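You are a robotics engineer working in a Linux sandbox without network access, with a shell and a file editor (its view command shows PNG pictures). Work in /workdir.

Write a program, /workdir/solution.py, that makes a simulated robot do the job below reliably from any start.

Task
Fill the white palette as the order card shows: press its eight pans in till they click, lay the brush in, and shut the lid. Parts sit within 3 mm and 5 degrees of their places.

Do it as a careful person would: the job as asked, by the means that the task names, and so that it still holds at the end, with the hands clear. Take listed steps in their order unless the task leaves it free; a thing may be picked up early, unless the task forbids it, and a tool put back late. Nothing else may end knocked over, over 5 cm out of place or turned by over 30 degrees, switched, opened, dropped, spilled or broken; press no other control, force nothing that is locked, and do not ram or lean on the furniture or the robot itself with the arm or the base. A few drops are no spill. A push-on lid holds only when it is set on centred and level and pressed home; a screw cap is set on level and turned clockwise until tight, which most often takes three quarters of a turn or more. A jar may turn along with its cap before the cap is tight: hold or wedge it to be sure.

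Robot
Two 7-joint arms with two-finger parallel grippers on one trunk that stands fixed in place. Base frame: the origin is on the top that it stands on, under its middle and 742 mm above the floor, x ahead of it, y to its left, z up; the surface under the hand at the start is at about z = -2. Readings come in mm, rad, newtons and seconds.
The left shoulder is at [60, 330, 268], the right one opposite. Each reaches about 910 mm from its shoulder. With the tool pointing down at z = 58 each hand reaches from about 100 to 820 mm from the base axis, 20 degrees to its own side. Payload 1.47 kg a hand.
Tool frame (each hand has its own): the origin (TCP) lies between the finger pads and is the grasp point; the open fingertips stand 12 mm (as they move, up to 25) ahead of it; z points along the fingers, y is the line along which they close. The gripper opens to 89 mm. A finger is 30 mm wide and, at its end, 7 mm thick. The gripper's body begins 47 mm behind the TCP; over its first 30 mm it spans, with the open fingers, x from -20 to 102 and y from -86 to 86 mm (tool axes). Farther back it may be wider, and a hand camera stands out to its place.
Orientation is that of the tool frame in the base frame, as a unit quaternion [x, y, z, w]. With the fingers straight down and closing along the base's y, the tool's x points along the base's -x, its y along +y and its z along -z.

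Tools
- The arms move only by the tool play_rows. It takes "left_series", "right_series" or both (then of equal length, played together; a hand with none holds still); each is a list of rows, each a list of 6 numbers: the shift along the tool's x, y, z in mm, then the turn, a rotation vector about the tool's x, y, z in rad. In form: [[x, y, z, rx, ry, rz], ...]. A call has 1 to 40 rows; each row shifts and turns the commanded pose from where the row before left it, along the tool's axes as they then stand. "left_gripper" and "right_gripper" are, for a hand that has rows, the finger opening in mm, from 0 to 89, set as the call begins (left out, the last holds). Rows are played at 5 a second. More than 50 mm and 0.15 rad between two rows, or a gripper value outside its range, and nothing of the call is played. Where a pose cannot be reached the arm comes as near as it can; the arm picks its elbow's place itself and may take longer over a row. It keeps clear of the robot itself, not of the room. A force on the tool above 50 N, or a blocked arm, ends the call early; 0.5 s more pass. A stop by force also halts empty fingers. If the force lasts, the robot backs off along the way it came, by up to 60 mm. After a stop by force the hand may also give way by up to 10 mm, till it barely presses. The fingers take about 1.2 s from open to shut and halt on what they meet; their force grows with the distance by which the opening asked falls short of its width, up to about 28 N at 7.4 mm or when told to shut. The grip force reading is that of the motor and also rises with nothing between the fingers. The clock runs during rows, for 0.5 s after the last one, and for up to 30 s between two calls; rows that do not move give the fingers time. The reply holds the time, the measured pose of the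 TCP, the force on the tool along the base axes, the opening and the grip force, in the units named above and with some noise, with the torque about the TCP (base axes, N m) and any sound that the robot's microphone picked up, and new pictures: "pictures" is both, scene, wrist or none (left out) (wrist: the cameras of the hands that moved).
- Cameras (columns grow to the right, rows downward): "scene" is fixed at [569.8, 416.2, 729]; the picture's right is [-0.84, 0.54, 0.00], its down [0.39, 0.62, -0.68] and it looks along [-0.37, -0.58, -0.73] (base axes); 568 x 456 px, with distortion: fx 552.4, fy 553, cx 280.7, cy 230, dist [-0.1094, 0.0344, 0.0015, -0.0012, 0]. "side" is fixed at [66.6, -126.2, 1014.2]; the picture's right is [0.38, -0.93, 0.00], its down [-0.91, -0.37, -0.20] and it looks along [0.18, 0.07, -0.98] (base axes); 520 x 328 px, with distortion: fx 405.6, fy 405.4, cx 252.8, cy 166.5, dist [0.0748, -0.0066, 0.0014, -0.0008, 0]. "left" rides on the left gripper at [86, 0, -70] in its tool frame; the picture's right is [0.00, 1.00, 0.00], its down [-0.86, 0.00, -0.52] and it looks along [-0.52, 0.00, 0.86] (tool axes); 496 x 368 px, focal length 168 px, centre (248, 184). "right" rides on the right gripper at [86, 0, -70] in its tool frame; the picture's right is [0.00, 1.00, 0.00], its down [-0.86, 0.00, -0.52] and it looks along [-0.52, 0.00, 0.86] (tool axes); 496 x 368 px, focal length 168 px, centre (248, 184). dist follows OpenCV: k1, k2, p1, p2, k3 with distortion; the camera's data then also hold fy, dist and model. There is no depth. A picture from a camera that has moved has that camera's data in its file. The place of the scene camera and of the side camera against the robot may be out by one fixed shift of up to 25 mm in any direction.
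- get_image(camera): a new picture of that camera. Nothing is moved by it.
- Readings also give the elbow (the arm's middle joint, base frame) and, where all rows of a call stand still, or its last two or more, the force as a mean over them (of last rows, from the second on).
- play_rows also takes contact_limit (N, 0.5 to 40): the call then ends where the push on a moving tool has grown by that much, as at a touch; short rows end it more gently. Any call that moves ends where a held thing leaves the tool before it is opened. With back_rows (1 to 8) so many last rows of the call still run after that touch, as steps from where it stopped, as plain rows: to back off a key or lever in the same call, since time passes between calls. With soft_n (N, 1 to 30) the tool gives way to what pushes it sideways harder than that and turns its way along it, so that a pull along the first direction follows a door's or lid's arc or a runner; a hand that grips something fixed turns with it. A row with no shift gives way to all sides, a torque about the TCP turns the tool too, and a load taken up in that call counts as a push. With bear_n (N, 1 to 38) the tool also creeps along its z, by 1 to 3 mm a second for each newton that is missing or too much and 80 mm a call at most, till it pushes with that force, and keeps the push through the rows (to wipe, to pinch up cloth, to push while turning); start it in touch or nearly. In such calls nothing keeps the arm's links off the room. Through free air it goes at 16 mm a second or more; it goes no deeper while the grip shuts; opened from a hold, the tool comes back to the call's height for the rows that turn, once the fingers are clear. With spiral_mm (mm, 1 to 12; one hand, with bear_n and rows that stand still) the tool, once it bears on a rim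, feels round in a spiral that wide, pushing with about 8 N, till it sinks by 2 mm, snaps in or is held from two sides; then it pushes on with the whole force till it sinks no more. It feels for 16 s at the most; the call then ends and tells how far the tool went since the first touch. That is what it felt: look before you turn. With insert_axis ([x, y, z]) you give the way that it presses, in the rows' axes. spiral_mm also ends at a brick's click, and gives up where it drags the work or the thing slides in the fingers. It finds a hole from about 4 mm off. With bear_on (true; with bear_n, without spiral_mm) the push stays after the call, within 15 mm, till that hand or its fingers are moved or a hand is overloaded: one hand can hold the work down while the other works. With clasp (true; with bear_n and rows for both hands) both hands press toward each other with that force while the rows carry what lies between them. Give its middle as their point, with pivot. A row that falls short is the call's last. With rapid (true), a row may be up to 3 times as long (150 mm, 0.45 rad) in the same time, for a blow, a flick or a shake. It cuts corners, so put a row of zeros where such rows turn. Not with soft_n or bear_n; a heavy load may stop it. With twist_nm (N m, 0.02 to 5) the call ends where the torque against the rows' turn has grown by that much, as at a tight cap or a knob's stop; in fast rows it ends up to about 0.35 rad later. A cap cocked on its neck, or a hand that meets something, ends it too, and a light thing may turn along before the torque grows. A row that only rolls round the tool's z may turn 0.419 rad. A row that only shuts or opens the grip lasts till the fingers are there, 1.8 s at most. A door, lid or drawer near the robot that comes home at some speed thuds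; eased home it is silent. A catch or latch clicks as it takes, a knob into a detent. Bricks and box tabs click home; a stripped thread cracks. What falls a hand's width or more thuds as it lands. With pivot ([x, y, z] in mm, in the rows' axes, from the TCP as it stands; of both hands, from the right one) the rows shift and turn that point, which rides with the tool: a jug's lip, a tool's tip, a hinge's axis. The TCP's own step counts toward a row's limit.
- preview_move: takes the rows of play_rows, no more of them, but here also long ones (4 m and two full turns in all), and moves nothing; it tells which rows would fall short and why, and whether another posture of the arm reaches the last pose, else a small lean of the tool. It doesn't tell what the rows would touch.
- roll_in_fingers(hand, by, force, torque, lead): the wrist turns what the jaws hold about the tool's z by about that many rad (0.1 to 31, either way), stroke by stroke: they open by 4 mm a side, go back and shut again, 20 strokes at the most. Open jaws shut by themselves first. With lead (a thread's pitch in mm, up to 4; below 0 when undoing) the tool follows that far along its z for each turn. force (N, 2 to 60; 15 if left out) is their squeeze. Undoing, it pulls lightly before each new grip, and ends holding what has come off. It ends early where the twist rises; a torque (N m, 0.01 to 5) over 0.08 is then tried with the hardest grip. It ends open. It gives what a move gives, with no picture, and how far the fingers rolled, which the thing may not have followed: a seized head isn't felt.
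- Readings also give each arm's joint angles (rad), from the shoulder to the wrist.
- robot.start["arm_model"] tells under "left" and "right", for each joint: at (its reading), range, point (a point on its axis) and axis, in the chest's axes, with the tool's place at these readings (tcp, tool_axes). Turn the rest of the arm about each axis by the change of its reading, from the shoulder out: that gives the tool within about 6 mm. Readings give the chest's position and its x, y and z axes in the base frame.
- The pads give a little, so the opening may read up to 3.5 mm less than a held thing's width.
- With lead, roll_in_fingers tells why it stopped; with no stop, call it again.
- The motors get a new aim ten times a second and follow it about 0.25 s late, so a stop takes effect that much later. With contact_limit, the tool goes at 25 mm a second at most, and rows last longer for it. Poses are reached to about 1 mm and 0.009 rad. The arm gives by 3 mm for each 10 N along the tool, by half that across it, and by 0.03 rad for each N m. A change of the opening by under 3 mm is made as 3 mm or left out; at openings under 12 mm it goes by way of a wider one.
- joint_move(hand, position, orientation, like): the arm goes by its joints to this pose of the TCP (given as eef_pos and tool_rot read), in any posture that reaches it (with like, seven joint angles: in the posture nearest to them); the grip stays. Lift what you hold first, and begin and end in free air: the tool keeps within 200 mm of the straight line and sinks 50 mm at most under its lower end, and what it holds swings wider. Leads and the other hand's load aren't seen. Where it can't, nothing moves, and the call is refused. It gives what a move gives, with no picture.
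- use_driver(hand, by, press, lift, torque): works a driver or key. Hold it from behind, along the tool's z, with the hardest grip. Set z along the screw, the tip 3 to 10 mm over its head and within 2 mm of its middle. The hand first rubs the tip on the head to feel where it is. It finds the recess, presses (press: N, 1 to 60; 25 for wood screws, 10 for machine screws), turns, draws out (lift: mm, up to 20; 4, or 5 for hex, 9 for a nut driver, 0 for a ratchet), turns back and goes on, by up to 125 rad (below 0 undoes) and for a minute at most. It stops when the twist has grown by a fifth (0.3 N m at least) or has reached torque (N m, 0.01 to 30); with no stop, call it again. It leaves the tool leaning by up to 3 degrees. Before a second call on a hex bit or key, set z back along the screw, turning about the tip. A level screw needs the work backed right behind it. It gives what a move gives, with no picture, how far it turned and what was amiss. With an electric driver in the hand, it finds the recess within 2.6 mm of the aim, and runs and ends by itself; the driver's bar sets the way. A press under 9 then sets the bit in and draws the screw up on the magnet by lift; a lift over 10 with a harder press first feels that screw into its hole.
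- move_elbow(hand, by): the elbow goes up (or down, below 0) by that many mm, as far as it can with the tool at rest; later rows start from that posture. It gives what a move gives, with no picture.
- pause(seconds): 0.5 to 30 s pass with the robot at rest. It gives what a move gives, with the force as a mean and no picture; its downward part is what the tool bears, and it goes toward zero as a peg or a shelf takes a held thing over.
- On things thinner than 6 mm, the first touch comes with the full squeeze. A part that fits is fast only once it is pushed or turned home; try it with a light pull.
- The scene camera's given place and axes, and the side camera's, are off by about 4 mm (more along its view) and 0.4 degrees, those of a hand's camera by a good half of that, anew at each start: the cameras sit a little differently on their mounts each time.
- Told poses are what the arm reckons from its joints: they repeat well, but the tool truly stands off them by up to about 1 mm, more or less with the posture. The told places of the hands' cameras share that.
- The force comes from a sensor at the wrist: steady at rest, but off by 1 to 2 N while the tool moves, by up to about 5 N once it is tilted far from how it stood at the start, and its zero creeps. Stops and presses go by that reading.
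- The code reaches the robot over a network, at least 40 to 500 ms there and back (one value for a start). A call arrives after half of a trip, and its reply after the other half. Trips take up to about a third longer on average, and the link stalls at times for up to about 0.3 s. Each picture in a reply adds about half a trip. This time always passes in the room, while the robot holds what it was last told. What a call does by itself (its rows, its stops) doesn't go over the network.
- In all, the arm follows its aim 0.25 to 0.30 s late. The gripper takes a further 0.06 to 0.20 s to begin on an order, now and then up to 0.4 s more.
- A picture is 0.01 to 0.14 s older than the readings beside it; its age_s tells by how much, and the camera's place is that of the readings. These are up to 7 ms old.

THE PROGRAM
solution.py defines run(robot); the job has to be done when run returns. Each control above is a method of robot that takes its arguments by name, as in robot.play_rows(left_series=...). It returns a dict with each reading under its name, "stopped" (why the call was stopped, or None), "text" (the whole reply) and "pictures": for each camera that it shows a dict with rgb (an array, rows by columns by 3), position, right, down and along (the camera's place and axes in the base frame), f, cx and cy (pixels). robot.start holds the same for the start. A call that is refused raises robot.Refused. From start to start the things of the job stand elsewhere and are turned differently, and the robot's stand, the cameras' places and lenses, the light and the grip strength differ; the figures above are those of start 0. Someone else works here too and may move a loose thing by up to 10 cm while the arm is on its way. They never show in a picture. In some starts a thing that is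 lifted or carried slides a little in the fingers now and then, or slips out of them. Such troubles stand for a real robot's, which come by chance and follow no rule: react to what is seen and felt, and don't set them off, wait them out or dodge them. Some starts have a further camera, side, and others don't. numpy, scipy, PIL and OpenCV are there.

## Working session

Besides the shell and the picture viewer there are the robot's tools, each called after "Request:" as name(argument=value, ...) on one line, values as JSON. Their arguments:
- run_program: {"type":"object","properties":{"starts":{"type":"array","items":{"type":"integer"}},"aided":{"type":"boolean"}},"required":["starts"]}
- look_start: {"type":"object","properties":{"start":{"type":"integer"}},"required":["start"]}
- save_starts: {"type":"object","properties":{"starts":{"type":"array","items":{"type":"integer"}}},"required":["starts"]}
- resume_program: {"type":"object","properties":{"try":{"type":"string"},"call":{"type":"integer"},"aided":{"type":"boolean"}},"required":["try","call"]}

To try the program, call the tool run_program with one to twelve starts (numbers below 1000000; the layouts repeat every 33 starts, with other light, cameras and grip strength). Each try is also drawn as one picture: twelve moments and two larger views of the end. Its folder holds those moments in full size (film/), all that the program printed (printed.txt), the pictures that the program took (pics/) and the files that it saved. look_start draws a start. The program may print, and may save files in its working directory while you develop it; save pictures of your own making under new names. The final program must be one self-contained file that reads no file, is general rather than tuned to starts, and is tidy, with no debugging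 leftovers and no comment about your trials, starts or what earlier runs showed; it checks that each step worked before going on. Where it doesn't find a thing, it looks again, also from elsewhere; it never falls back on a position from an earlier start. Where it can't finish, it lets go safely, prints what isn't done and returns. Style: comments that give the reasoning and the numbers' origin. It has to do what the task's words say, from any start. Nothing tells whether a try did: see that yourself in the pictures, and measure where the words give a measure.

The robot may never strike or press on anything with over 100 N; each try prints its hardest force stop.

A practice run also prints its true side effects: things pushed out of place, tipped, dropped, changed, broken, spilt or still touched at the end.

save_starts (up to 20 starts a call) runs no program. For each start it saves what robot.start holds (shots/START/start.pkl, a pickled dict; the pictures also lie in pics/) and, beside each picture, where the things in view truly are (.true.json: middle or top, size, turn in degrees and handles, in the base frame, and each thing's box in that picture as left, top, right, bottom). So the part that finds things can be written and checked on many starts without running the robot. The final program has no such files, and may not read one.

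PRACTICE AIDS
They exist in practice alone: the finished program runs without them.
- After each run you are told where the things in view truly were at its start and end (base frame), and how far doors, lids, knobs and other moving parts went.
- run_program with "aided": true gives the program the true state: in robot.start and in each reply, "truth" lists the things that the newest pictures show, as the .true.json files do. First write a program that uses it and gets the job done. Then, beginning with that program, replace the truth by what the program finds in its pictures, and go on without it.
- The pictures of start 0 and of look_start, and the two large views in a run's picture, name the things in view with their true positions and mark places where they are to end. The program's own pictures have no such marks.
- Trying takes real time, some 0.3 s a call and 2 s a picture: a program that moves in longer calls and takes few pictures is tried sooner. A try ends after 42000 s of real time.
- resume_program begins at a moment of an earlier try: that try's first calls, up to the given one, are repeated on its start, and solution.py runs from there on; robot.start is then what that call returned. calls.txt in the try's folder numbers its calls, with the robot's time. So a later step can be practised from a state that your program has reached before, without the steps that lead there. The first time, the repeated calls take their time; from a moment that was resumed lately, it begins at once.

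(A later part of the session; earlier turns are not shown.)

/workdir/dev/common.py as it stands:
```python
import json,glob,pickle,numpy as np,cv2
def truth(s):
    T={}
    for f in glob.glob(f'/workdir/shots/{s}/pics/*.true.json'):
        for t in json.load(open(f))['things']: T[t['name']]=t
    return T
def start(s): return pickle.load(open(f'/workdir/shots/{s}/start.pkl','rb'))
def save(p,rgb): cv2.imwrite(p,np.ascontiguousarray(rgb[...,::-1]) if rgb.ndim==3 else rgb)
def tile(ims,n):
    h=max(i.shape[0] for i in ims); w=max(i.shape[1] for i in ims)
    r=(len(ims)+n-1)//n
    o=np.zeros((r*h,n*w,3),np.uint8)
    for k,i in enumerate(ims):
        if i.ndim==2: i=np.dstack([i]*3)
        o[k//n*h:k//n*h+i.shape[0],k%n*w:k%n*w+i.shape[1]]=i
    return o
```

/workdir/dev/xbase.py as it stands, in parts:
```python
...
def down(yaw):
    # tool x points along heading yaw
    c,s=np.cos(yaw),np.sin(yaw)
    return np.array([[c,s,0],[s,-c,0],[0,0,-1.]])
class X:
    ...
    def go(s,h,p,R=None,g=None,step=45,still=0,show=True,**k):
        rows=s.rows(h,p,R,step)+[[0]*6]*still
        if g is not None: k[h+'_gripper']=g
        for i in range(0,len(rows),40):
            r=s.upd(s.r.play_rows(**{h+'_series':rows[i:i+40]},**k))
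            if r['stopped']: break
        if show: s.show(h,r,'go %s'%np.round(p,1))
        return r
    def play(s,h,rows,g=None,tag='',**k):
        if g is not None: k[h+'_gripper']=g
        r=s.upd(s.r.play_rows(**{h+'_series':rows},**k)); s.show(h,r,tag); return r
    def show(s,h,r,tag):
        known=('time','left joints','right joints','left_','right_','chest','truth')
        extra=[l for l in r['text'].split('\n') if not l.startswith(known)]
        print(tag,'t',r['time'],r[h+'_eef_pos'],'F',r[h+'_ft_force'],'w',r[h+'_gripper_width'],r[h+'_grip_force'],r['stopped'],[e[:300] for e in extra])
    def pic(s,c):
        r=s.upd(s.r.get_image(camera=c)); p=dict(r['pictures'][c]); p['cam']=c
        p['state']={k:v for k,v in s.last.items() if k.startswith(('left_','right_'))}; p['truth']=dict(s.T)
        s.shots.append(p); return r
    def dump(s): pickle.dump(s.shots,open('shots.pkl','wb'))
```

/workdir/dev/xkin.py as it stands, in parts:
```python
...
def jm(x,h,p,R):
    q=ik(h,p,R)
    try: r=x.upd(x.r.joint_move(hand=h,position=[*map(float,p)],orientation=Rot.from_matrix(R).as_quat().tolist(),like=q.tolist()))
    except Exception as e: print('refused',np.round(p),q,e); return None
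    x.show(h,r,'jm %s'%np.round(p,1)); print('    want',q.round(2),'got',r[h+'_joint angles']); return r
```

View /workdir/tmp/a.png

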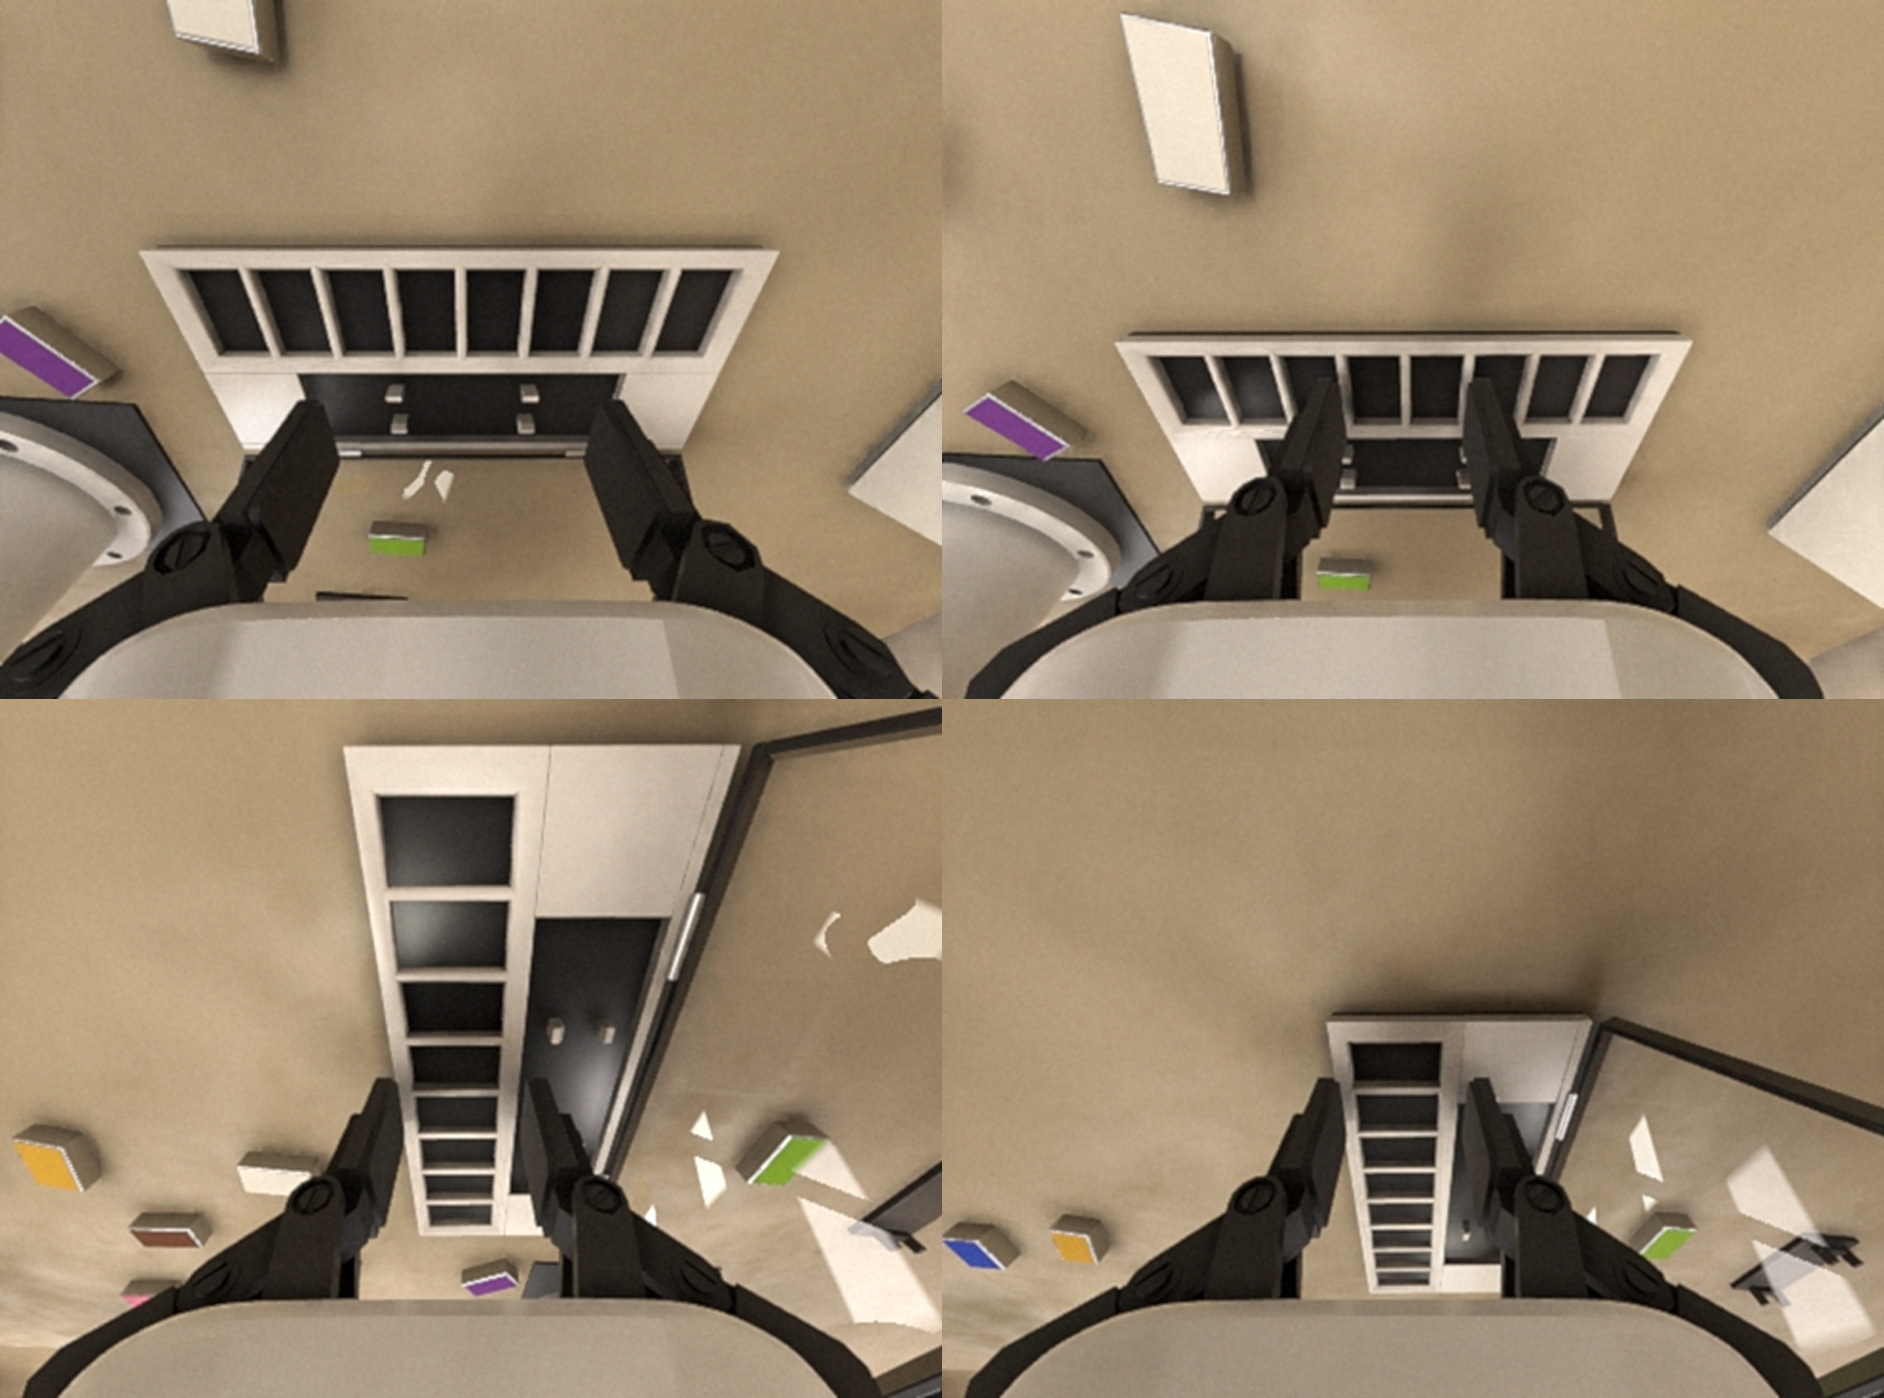

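View /workdir/tmp/b.png

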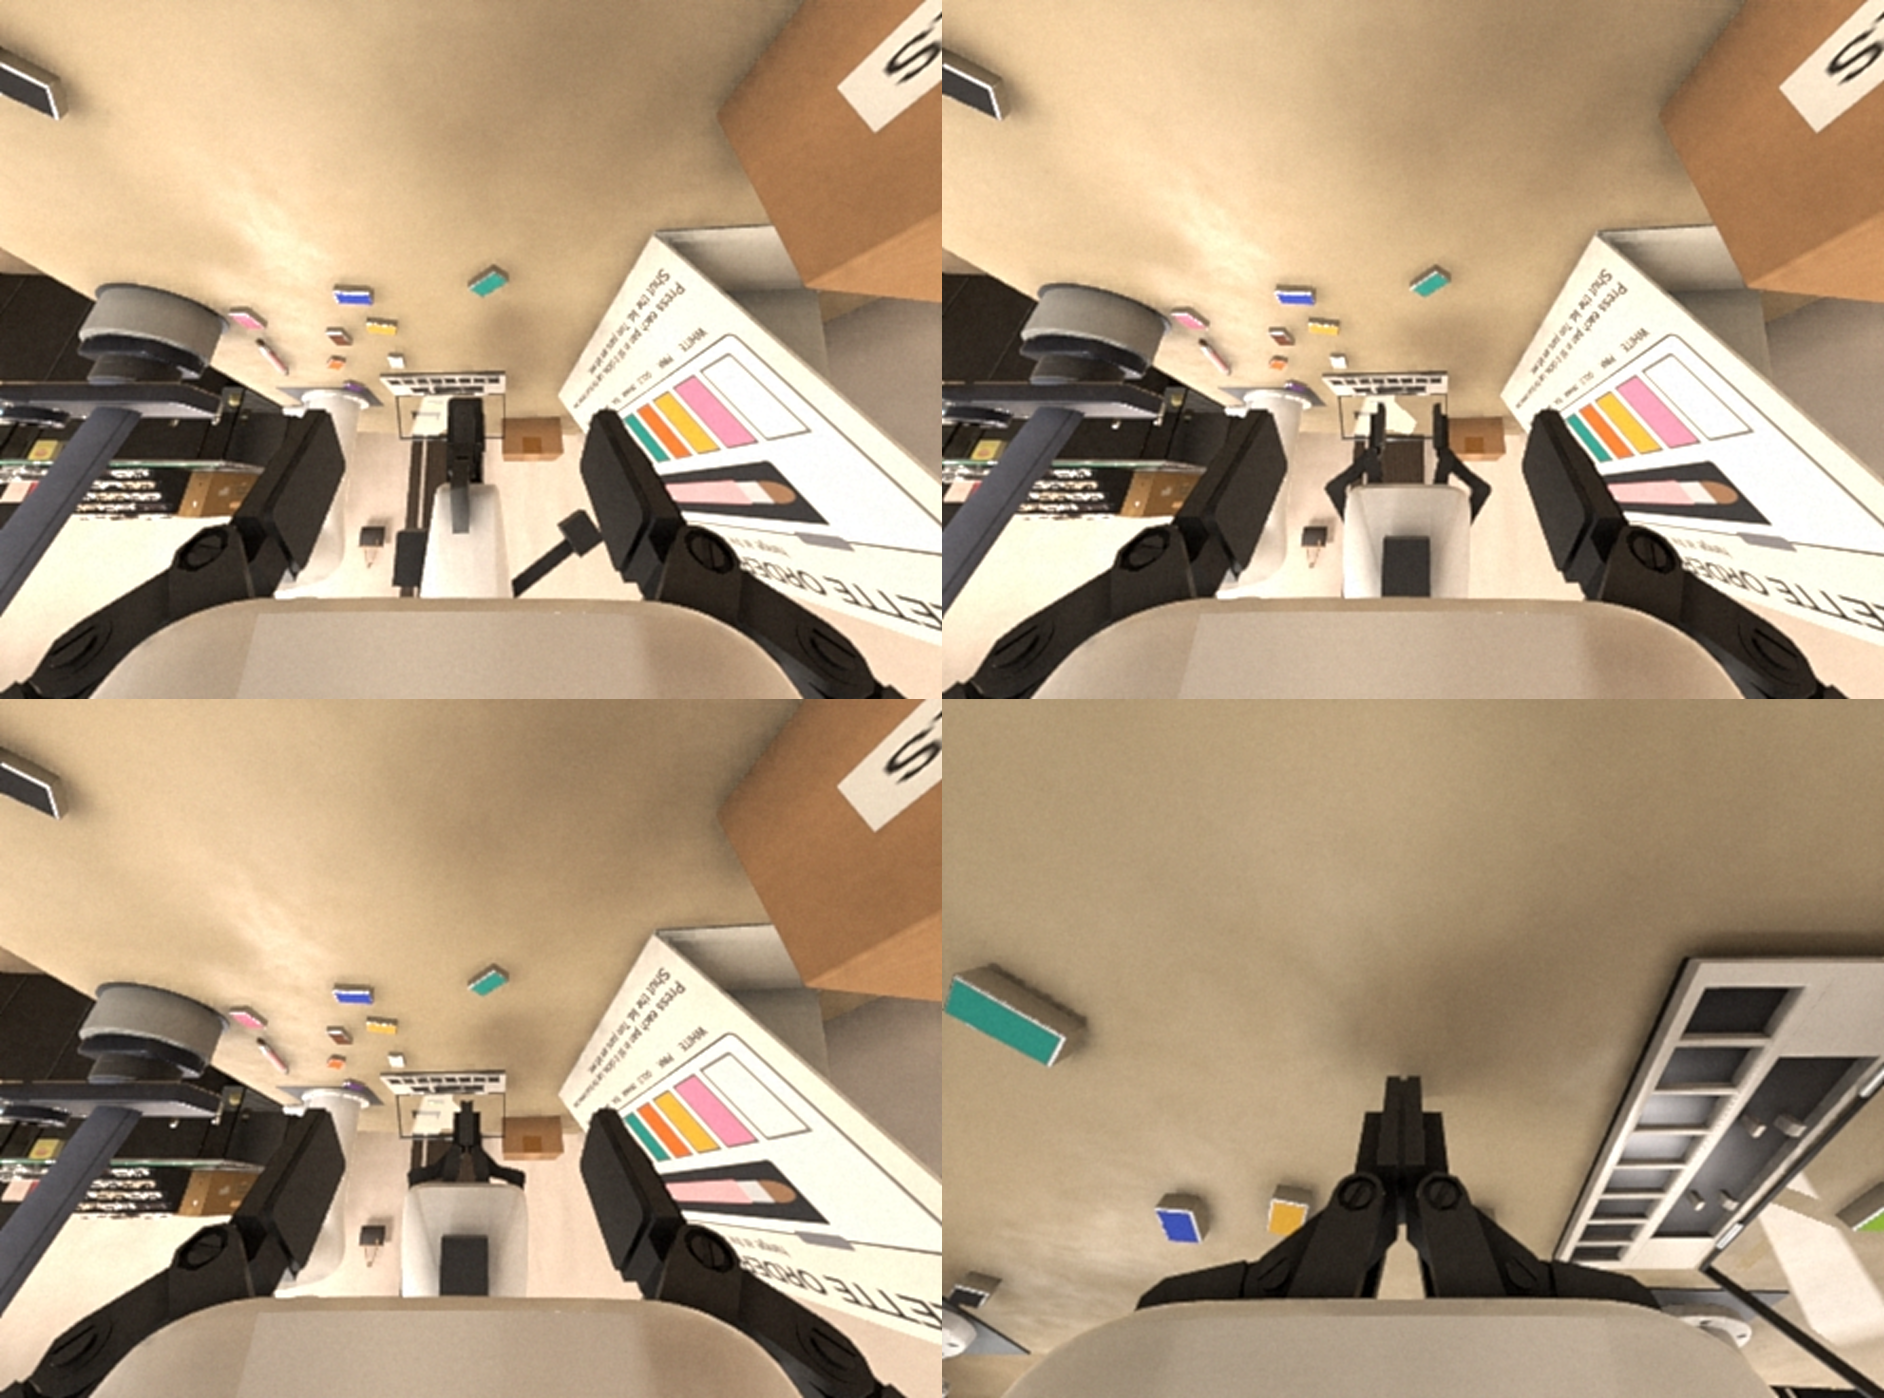

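```bash
cd /workdir/dev; cat >> common.py <<'E'
def proj(p,X):
    d=np.asarray(X,float)-p['position']; z=d@p['along']; x=d@p['right']/z; y=d@p['down']/z
    if 'dist' in p:
        k1,k2,p1,p2,k3=p['dist']; r=x*x+y*y; g=1+k1*r+k2*r*r
        x,y=x*g+2*p1*x*y+p2*(r+2*x*x),y*g+p1*(r+2*y*y)+2*p2*x*y
    return np.stack([p['f']*x+p['cx'],p.get('fy',p['f'])*y+p['cy']],-1)-.5
def rectify(p,o,u,v,ur,vr,k=4,grid=10):
    U,V=np.meshgrid(np.arange(ur[0],ur[1],1/k),np.arange(vr[1],vr[0],-1/k))
    px=proj(p,np.array(o)+U[...,None]*np.array(u)+V[...,None]*np.array(v)).astype(np.float32)
    im=cv2.remap(p['rgb'],px[...,0],px[...,1],cv2.INTER_CUBIC)
    if grid:
        ov=im.copy()
        for a in range(int(np.ceil(ur[0]/grid))*grid,int(ur[1]),grid):
            x=int((a-ur[0])*k); cv2.line(ov,(x,0),(x,im.shape[0]),(0,255,255),1); cv2.putText(im,str(a),(x+1,10),0,.33,(255,0,0),1);cv2.putText(ov,str(a),(x+1,10),0,.33,(255,0,0),1)
        for a in range(int(np.ceil(vr[0]/grid))*grid,int(vr[1]),grid):
            y=int((vr[1]-a)*k); cv2.line(ov,(0,y),(im.shape[1],y),(0,255,255),1); cv2.putText(im,str(a),(0,y-1),0,.33,(255,0,0),1);cv2.putText(ov,str(a),(0,y-1),0,.33,(255,0,0),1)
        im=cv2.addWeighted(im,.7,ov,.3,0)
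    return im
E
python3 -c "
from common import *
from scipy.spatial.transform import Rotation as Rot
S=pickle.load(open('../runs/004_start0/shots.pkl','rb'))
a=np.radians(-176);u=np.array([np.cos(a),np.sin(a),0]);v=np.array([-u[1],u[0],0])
ims=[rectify(S[i],[289,-228,6],u,v,(-115,115),(-55,60)) for i in (1,2,7,9)]
for i in(-3,-2):
    st=S[i]['state'];R=Rot.from_quat(st['right_tool_rot']).as_matrix()
    ims.append(rectify(S[i],st['right_eef_pos'],R[:,0 if i==-3 else 1],-R[:,2],(-115,115),(-35,135),k=4))
save('../tmp/a.png',np.vstack([tile(ims[:4],2),tile(ims[4:],2)]))
for i in (0,2,7,-1):
    p=S[i];h=p['cam'];st=p['state'];R=Rot.from_quat(st[h+'_tool_rot']).as_matrix();print(R.T@(p['position']-st[h+'_eef_pos']),R.T@p['along'],R.T@p['right'])
"
```

```text
[ 86.26508118  -0.33352279 -69.81700747] [-5.15950066e-01 -5.87791215e-04  8.56604485e-01] [-1.10726325e-04  1.00000358e+00  7.33692245e-04]
[ 86.45821219  -0.33842646 -70.16204824] [-5.13600450e-01 -1.47853515e-04  8.58058521e-01] [9.60155636e-04 9.99973519e-01 7.27684593e-04]
[ 86.36156659   0.14920403 -69.9728344 ] [-0.51666308 -0.00132143  0.8563349 ] [0.00162736 0.99996552 0.0025267 ]
[ 8.63621791e+01  4.04825276e-02 -7.08485878e+01] [-5.16233808e-01 -6.59269232e-04  8.56386537e-01] [0.00114515 1.00000345 0.00145621]
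```

View /workdir/tmp/a.png

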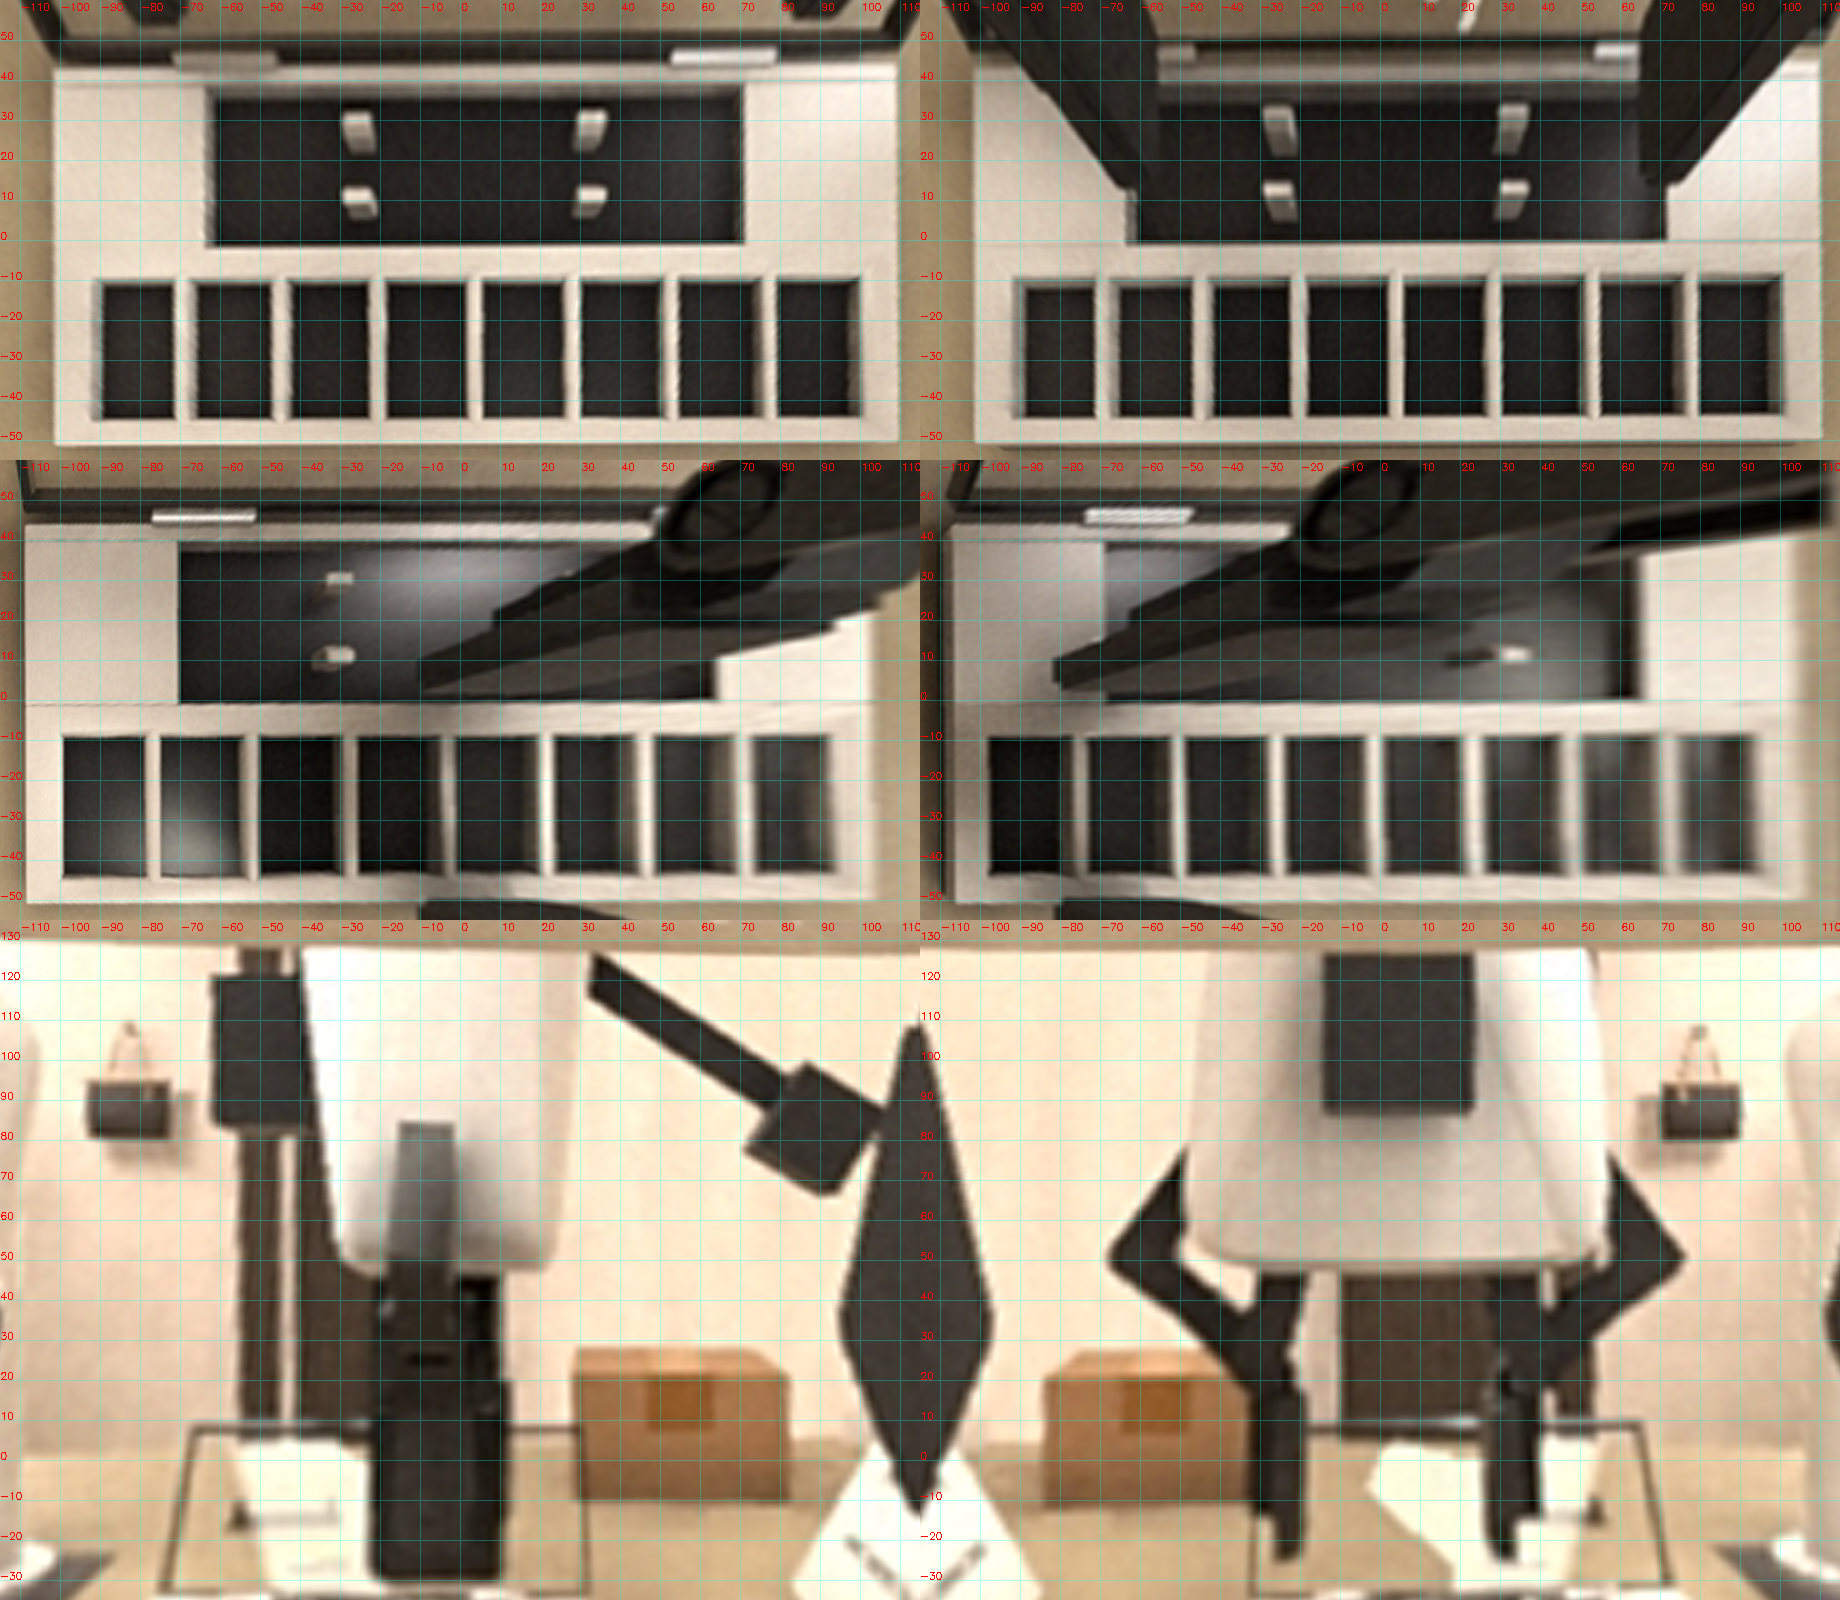

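```bash
cd /workdir; sed -i "s/r\['stopped'\],\[e\[:300\] for e in extra\]/[e[:260] if not e.startswith('stopped') else e[:75] for e in extra]/" dev/xbase.py
cat dev/xbase.py dev/xkin.py - > solution.py <<'E'
def run(robot):
    x=X(robot)
    pal=x.T['refill palette']; c=np.array(pal['centre']); a=np.radians(pal['yaw']); z0=pal['foot_top_z'][0]
    u=np.array([np.cos(a),np.sin(a),0]); v=np.array([-u[1],u[0],0]); Z=np.array([0,0,1.]); c[2]=z0
    jm(x,'left',[250,600,300],down(0))
    h='right'
    def near(y,ref): return (y-ref+np.pi/2)%np.pi-np.pi/2+ref
    def fine(p,R):
        for i in range(3): x.go(h,p,R,still=1)
    def pick(n):
        t=x.T[n+' eyeshadow pan']; p=np.array([*t['centre'][:2],z0]); R=down(near(np.radians(t['yaw']),.5))
        jm(x,h,p+Z*150,R); x.go(h,p+Z*55,R,g=46,still=3); r=x.pic(h); x.go(h,p+Z*30.4,R); x.go(h,p+Z*30.4,R,still=1);x.pic(h)
        x.play(h,[[0]*6],g=20,tag='grip'); x.pic(h); x.go(h,p+Z*130,R); x.pic(h)
        return r
    R=down(a+np.pi)
    r=pick('white'); print(list(r))
    w=c-84*u-22.5*v
    jm(x,h,w+Z*130,R); x.go(h,w+Z*43,R); fine(w+Z*43,R); x.pic(h)
    x.go(h,w+Z*28,R,step=.7,contact_limit=4); x.pic(h)
    for i in range(9): x.play(h,[[0,0,1,0,0,0],[0]*6,[0]*6],tag='step')
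    x.pic(h); x.play(h,[[0,0,-7,0,0,0]]); x.play(h,[[0]*6],g=42); x.go(h,w+Z*60,R); x.pic(h); print(x.T['white eyeshadow pan']);x.go(h,w+Z*130,R)
    pick('gold')
    w=c-36*u-22.5*v+u*1.5+v*1
    jm(x,h,w+Z*130,R); x.go(h,w+Z*43,R); fine(w+Z*43,R); x.pic(h)
    x.go(h,w+Z*28,R,step=.7,contact_limit=4); x.pic(h)
    x.play(h,[[0]*6]*5,bear_n=25,spiral_mm=3,tag='spiral'); x.pic(h)
    x.play(h,[[0]*6],g=42); x.go(h,w+Z*60,R); x.pic(h); print(x.T['gold eyeshadow pan'],x.T['refill palette']);x.go(h,w+Z*130,R)
    x.dump()
E
```

```text
(no output)
```

Request:
run_program(starts=[0], aided=true)

```text
start 0: the program ran to its end; ended at 86 s after 58 calls; force stops 0; side effects: none; picture: runs/005_start0/film.png
truly, at the start (base frame, mm): refill palette middle [289.0, -228.0, 4.0], turned -176.0 degrees; double brush middle [52.0, -118.0, 4.0], turned 77.0 degrees; white eyeshadow pan middle [226.0, -122.0, 3.0], turned -5.0 degrees; pink eyeshadow pan middle [88.0, -3.0, 3.0], turned 3.0 degrees; gold eyeshadow pan middle [231.0, -19.0, 3.0], turned 76.0 degrees; orange eyeshadow pan middle [134.0, -131.0, 3.0], turned 146.0 degrees; teal eyeshadow pan middle [348.0, 65.0, 3.0], turned -42.0 degrees; brown eyeshadow pan middle [172.0, -47.0, 3.0], turned 2.0 degrees; purple eyeshadow pan middle [126.0, -236.0, 3.0], turned 33.0 degrees; black eyeshadow pan middle [117.0, 221.0, 3.0], turned 49.0 degrees; carton of brushes middle [494.0, -601.0, 43.0], turned -84.0 degrees; order card middle [581.0, -80.0, 131.0], turned -85.0 degrees; brush stand middle [223.0, -469.0, 6.0], turned -5.0 degrees; refill palette lid middle [295.0, -309.0, 41.0], turned to 125.8 degrees (shut 0.0, open 135.0); green eyeshadow pan middle [257.0, -361.0, 3.0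], turned -93.0 degrees; blue eyeshadow pan middle [220.0, 43.0, 3.0], turned -96.0 degrees
truly, at the end (base frame, mm): refill palette middle [290.0, -227.0, 4.0], turned -177.0 degrees; double brush middle [52.0, -118.0, 4.0], turned 77.0 degrees; white eyeshadow pan middle [373.0, -199.0, 9.0], turned 3.0 degrees; pink eyeshadow pan middle [88.0, -3.0, 3.0], turned 3.0 degrees; gold eyeshadow pan middle [325.0, -202.0, 9.0], turned 4.0 degrees; orange eyeshadow pan middle [134.0, -131.0, 3.0], turned 146.0 degrees; teal eyeshadow pan middle [348.0, 65.0, 3.0], turned -42.0 degrees; brown eyeshadow pan middle [172.0, -47.0, 3.0], turned 2.0 degrees; purple eyeshadow pan middle [126.0, -236.0, 3.0], turned 33.0 degrees; black eyeshadow pan middle [117.0, 221.0, 3.0], turned 49.0 degrees; refill palette lid middle [295.0, -312.0, 35.0], turned to 135.0 degrees (shut 0.0, open 135.0); green eyeshadow pan middle [257.0, -361.0, 3.0], turned -93.0 degrees; order card middle [581.0, -80.0, 131.0], turned -85.0 degrees; blue eyeshadow pan middle [220.0, 43.0, 3.0], turned -96.0 degrees; brush stand middle [223.0, -469.0, 6.0], turned -5.0 degrees; carton of blotters middle [596.0, 665.0, 48.0], turned -104.0 degrees
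truly, parts that move: refill palette lid turns from 0 (shut) to 135 (open) degrees: 125.8 at the start, 125.8 to 135 on the way, 135 at the end
0, 20.6] w 34.1 27.6 []
step t 36.3 [372.3, -199.9, 36.0] F [-7.3, -2.0, 20.2] w 34.1 27.6 []
 t 37.7 [372.4, -199.9, 35.9] F [0.0, 2.1, 2.3] w 34.1 28.1 []
 t 38.8 [371.6, -200.8, 34.7] F [0.2, 0.1, 0.0] w 41.9 0.1 []
go [ 371.2 -199.7   58. ] t 39.8 [371.4, -199.2, 58.7] F [0.2, 0.0, 0.1] w 41.9 0.0 []
{'name': 'white eyeshadow pan', 'centre': [371.0, -200.0, 9.0], 'size': [20.0, 34.0, 10.0], 'yaw': 4.0, 'tilt': 0, 'foot_top_z': [4.0, 14.0]}
go [ 371.2 -199.7  128. ] t 41.4 [370.6, -199.5, 127.5] F [-0.2, 0.1, -0.1] w 41.9 0.0 []
jm [231. -19. 148.] t 43.1 [230.4, -18.7, 147.9] F [0.3, 0.0, -0.2] w 41.9 0.1 []
    want [ 1.07 -0.27  0.    2.57  0.    0.84 -0.26] got [1.033, -0.272, 0.037, 2.569, 0.012, 0.846, -0.265]
go [231. -19.  53.] t 45.1 [231.2, -19.3, 53.0] F [0.3, 0.0, 0.0] w 45.9 0.0 []
go [231.  -19.   28.4] t 46.4 [231.0, -19.1, 28.4] F [0.0, -0.1, -0.1] w 45.9 0.1 []
go [231.  -19.   28.4] t 47.6 [231.4, -18.7, 28.3] F [0.1, 0.1, 0.1] w 45.9 0.0 []
grip t 49.5 [231.4, -18.6, 28.5] F [0.2, 0.1, 0.1] w 34.1 28.1 []
go [231. -19. 128.] t 51.3 [230.9, -19.5, 128.4] F [0.4, 0.1, -0.2] w 34.1 27.3 []
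jm [ 321.9 -204.1  128. ] t 54.0 [321.9, -203.1, 128.2] F [0.3, 0.1, -0.1] w 34.1 28.3 []
    want [ 0.45 -0.48  0.    2.8   0.    0.82  0.38] got [0.433, -0.476, 0.017, 2.798, 0.012, 0.82, 0.372]
go [ 321.9 -204.1   41. ] t 55.2 [321.8, -204.7, 40.8] F [0.2, 0.0, 0.2] w 34.1 28.4 []
go [ 321.9 -204.1   41. ] t 56.4 [322.2, -204.2, 41.0] F [0.5, 0.1, -0.1] w 34.1 27.9 []
go [ 321.9 -204.1   41. ] t 58.3 [321.9, -204.5, 41.1] F [0.5, -0.2, -0.2] w 34.1 28.2 []
go [ 321.9 -204.1   41. ] t 59.5 [322.2, -204.0, 40.9] F [0.4, 0.0, -0.1] w 34.1 28.1 []
go [ 321.9 -204.1   26. ] t 62.5 [322.5, -204.3, 37.3] F [0.7, -0.3, 0.4] w 34.1 28.3 ['stopped in row 9 (right hand): the force on the tool changed by as much as ']
spiral t 80.7 [325.8, -202.0, 33.6] F [-3.8, 1.4, 5.4] w 34.1 27.8 ['the right tool went since the first touch: [3.2, 1.6, -0.2]']
 t 82.9 [325.7, -202.2, 33.6] F [0.3, 0.0, -0.1] w 41.9 0.0 []
go [ 321.9 -204.1   58. ] t 84.0 [322.3, -205.1, 56.8] F [0.3, -0.1, -0.1] w 41.9 0.2 []
{'name': 'gold eyeshadow pan', 'centre': [325.0, -202.0, 9.0], 'size': [20.0, 34.0, 10.0], 'yaw': 4.0, 'tilt': 0, 'foot_top_z': [4.0, 14.0]} {'name': 'refill palette', 'centre': [290.0, -227.0, 4.0], 'size': [206.0, 92.0, 12.0], 'yaw': -177.0, 'tilt': 0, 'foot_top_z': [-2.0, 10.0]}
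go [ 321.9 -204.1  128. ] t 85.6 [322.4, -203.6, 127.8] F [0.8, 0.1, -0.4] w 41.9 0.1 []
```

```bash
cd /workdir; cut -c1-155 runs/005_start0/printed.txt | sed -n 5,29p; cd dev; python3 -c "
from common import *
S=pickle.load(open('../runs/005_start0/shots.pkl','rb'))
up=lambda i:cv2.resize(i[130:290,168:328],None,fx=3,fy=3,interpolation=cv2.INTER_CUBIC)
save('../tmp/a.png',tile([up(S[i]['rgb']) for i in (1,2,3,4,5,6,7,11,12,13,14,15)],4))
"
```

```text
go [ 226. -122.   53.] t 7.8 [225.7, -122.8, 52.8] F [0.2, 0.0, -0.1] w 46.5 0.1 []
go [ 226.  -122.    28.4] t 9.1 [226.4, -121.8, 27.8] F [0.1, 0.0, 0.1] w 46.5 0.0 []
go [ 226.  -122.    28.4] t 10.3 [226.4, -122.0, 29.1] F [0.2, 0.1, 0.1] w 46.5 0.1 []
grip t 12.2 [226.4, -121.9, 29.1] F [0.0, 0.0, 0.3] w 34.1 27.8 []
go [ 226. -122.  128.] t 14.0 [224.9, -121.6, 127.8] F [0.3, -0.2, -0.3] w 34.1 27.9 []
['stopped', 'text', 'taken', 'truth', 'pictures']
jm [ 371.2 -199.7  128. ] t 16.1 [371.8, -199.8, 128.0] F [0.1, 0.1, 0.1] w 34.1 27.5 []
    want [ 0.4  -0.29  0.    2.66  0.    0.78  0.33] got [0.401, -0.291, -0.007, 2.651, -0.002, 0.784, 0.33]
go [ 371.2 -199.7   41. ] t 17.2 [370.8, -199.9, 41.3] F [0.2, 0.0, -0.2] w 34.1 28.0 []
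go [ 371.2 -199.7   41. ] t 18.4 [371.1, -199.1, 40.9] F [0.1, 0.1, -0.1] w 34.1 28.1 []
go [ 371.2 -199.7   41. ] t 19.6 [370.9, -199.3, 40.8] F [0.2, 0.0, -0.1] w 34.1 28.1 []
go [ 371.2 -199.7   41. ] t 20.7 [371.9, -200.5, 40.7] F [0.3, 0.0, -0.1] w 34.1 27.8 []
go [ 371.2 -199.7   26. ] t 23.5 [371.9, -200.2, 36.7] F [0.1, 0.1, 0.4] w 34.1 28.3 ['stopped in row 8 (right hand): the force on the tool changed by as m
step t 25.3 [371.9, -200.2, 36.7] F [-1.1, -0.5, 2.9] w 34.1 28.3 []
step t 26.7 [372.0, -200.2, 36.7] F [-2.2, -0.8, 5.7] w 34.1 27.9 []
step t 28.0 [372.0, -200.2, 36.7] F [-3.1, -1.2, 8.0] w 34.1 27.7 []
step t 29.4 [372.0, -200.2, 36.6] F [-4.5, -2.0, 11.2] w 34.1 28.6 []
step t 30.8 [372.1, -200.1, 36.6] F [-5.6, -2.9, 13.8] w 34.1 28.0 []
step t 32.1 [372.1, -200.0, 36.5] F [-6.6, -2.9, 16.7] w 34.1 27.7 []
step t 33.5 [372.2, -200.0, 36.5] F [-7.7, -2.9, 19.3] w 34.1 28.7 []
step t 34.9 [372.2, -199.9, 36.3] F [-8.0, -2.0, 20.6] w 34.1 27.6 []
step t 36.3 [372.3, -199.9, 36.0] F [-7.3, -2.0, 20.2] w 34.1 27.6 []
 t 37.7 [372.4, -199.9, 35.9] F [0.0, 2.1, 2.3] w 34.1 28.1 []
 t 38.8 [371.6, -200.8, 34.7] F [0.2, 0.1, 0.0] w 41.9 0.1 []
go [ 371.2 -199.7   58. ] t 39.8 [371.4, -199.2, 58.7] F [0.2, 0.0, 0.1] w 41.9 0.0 []
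```

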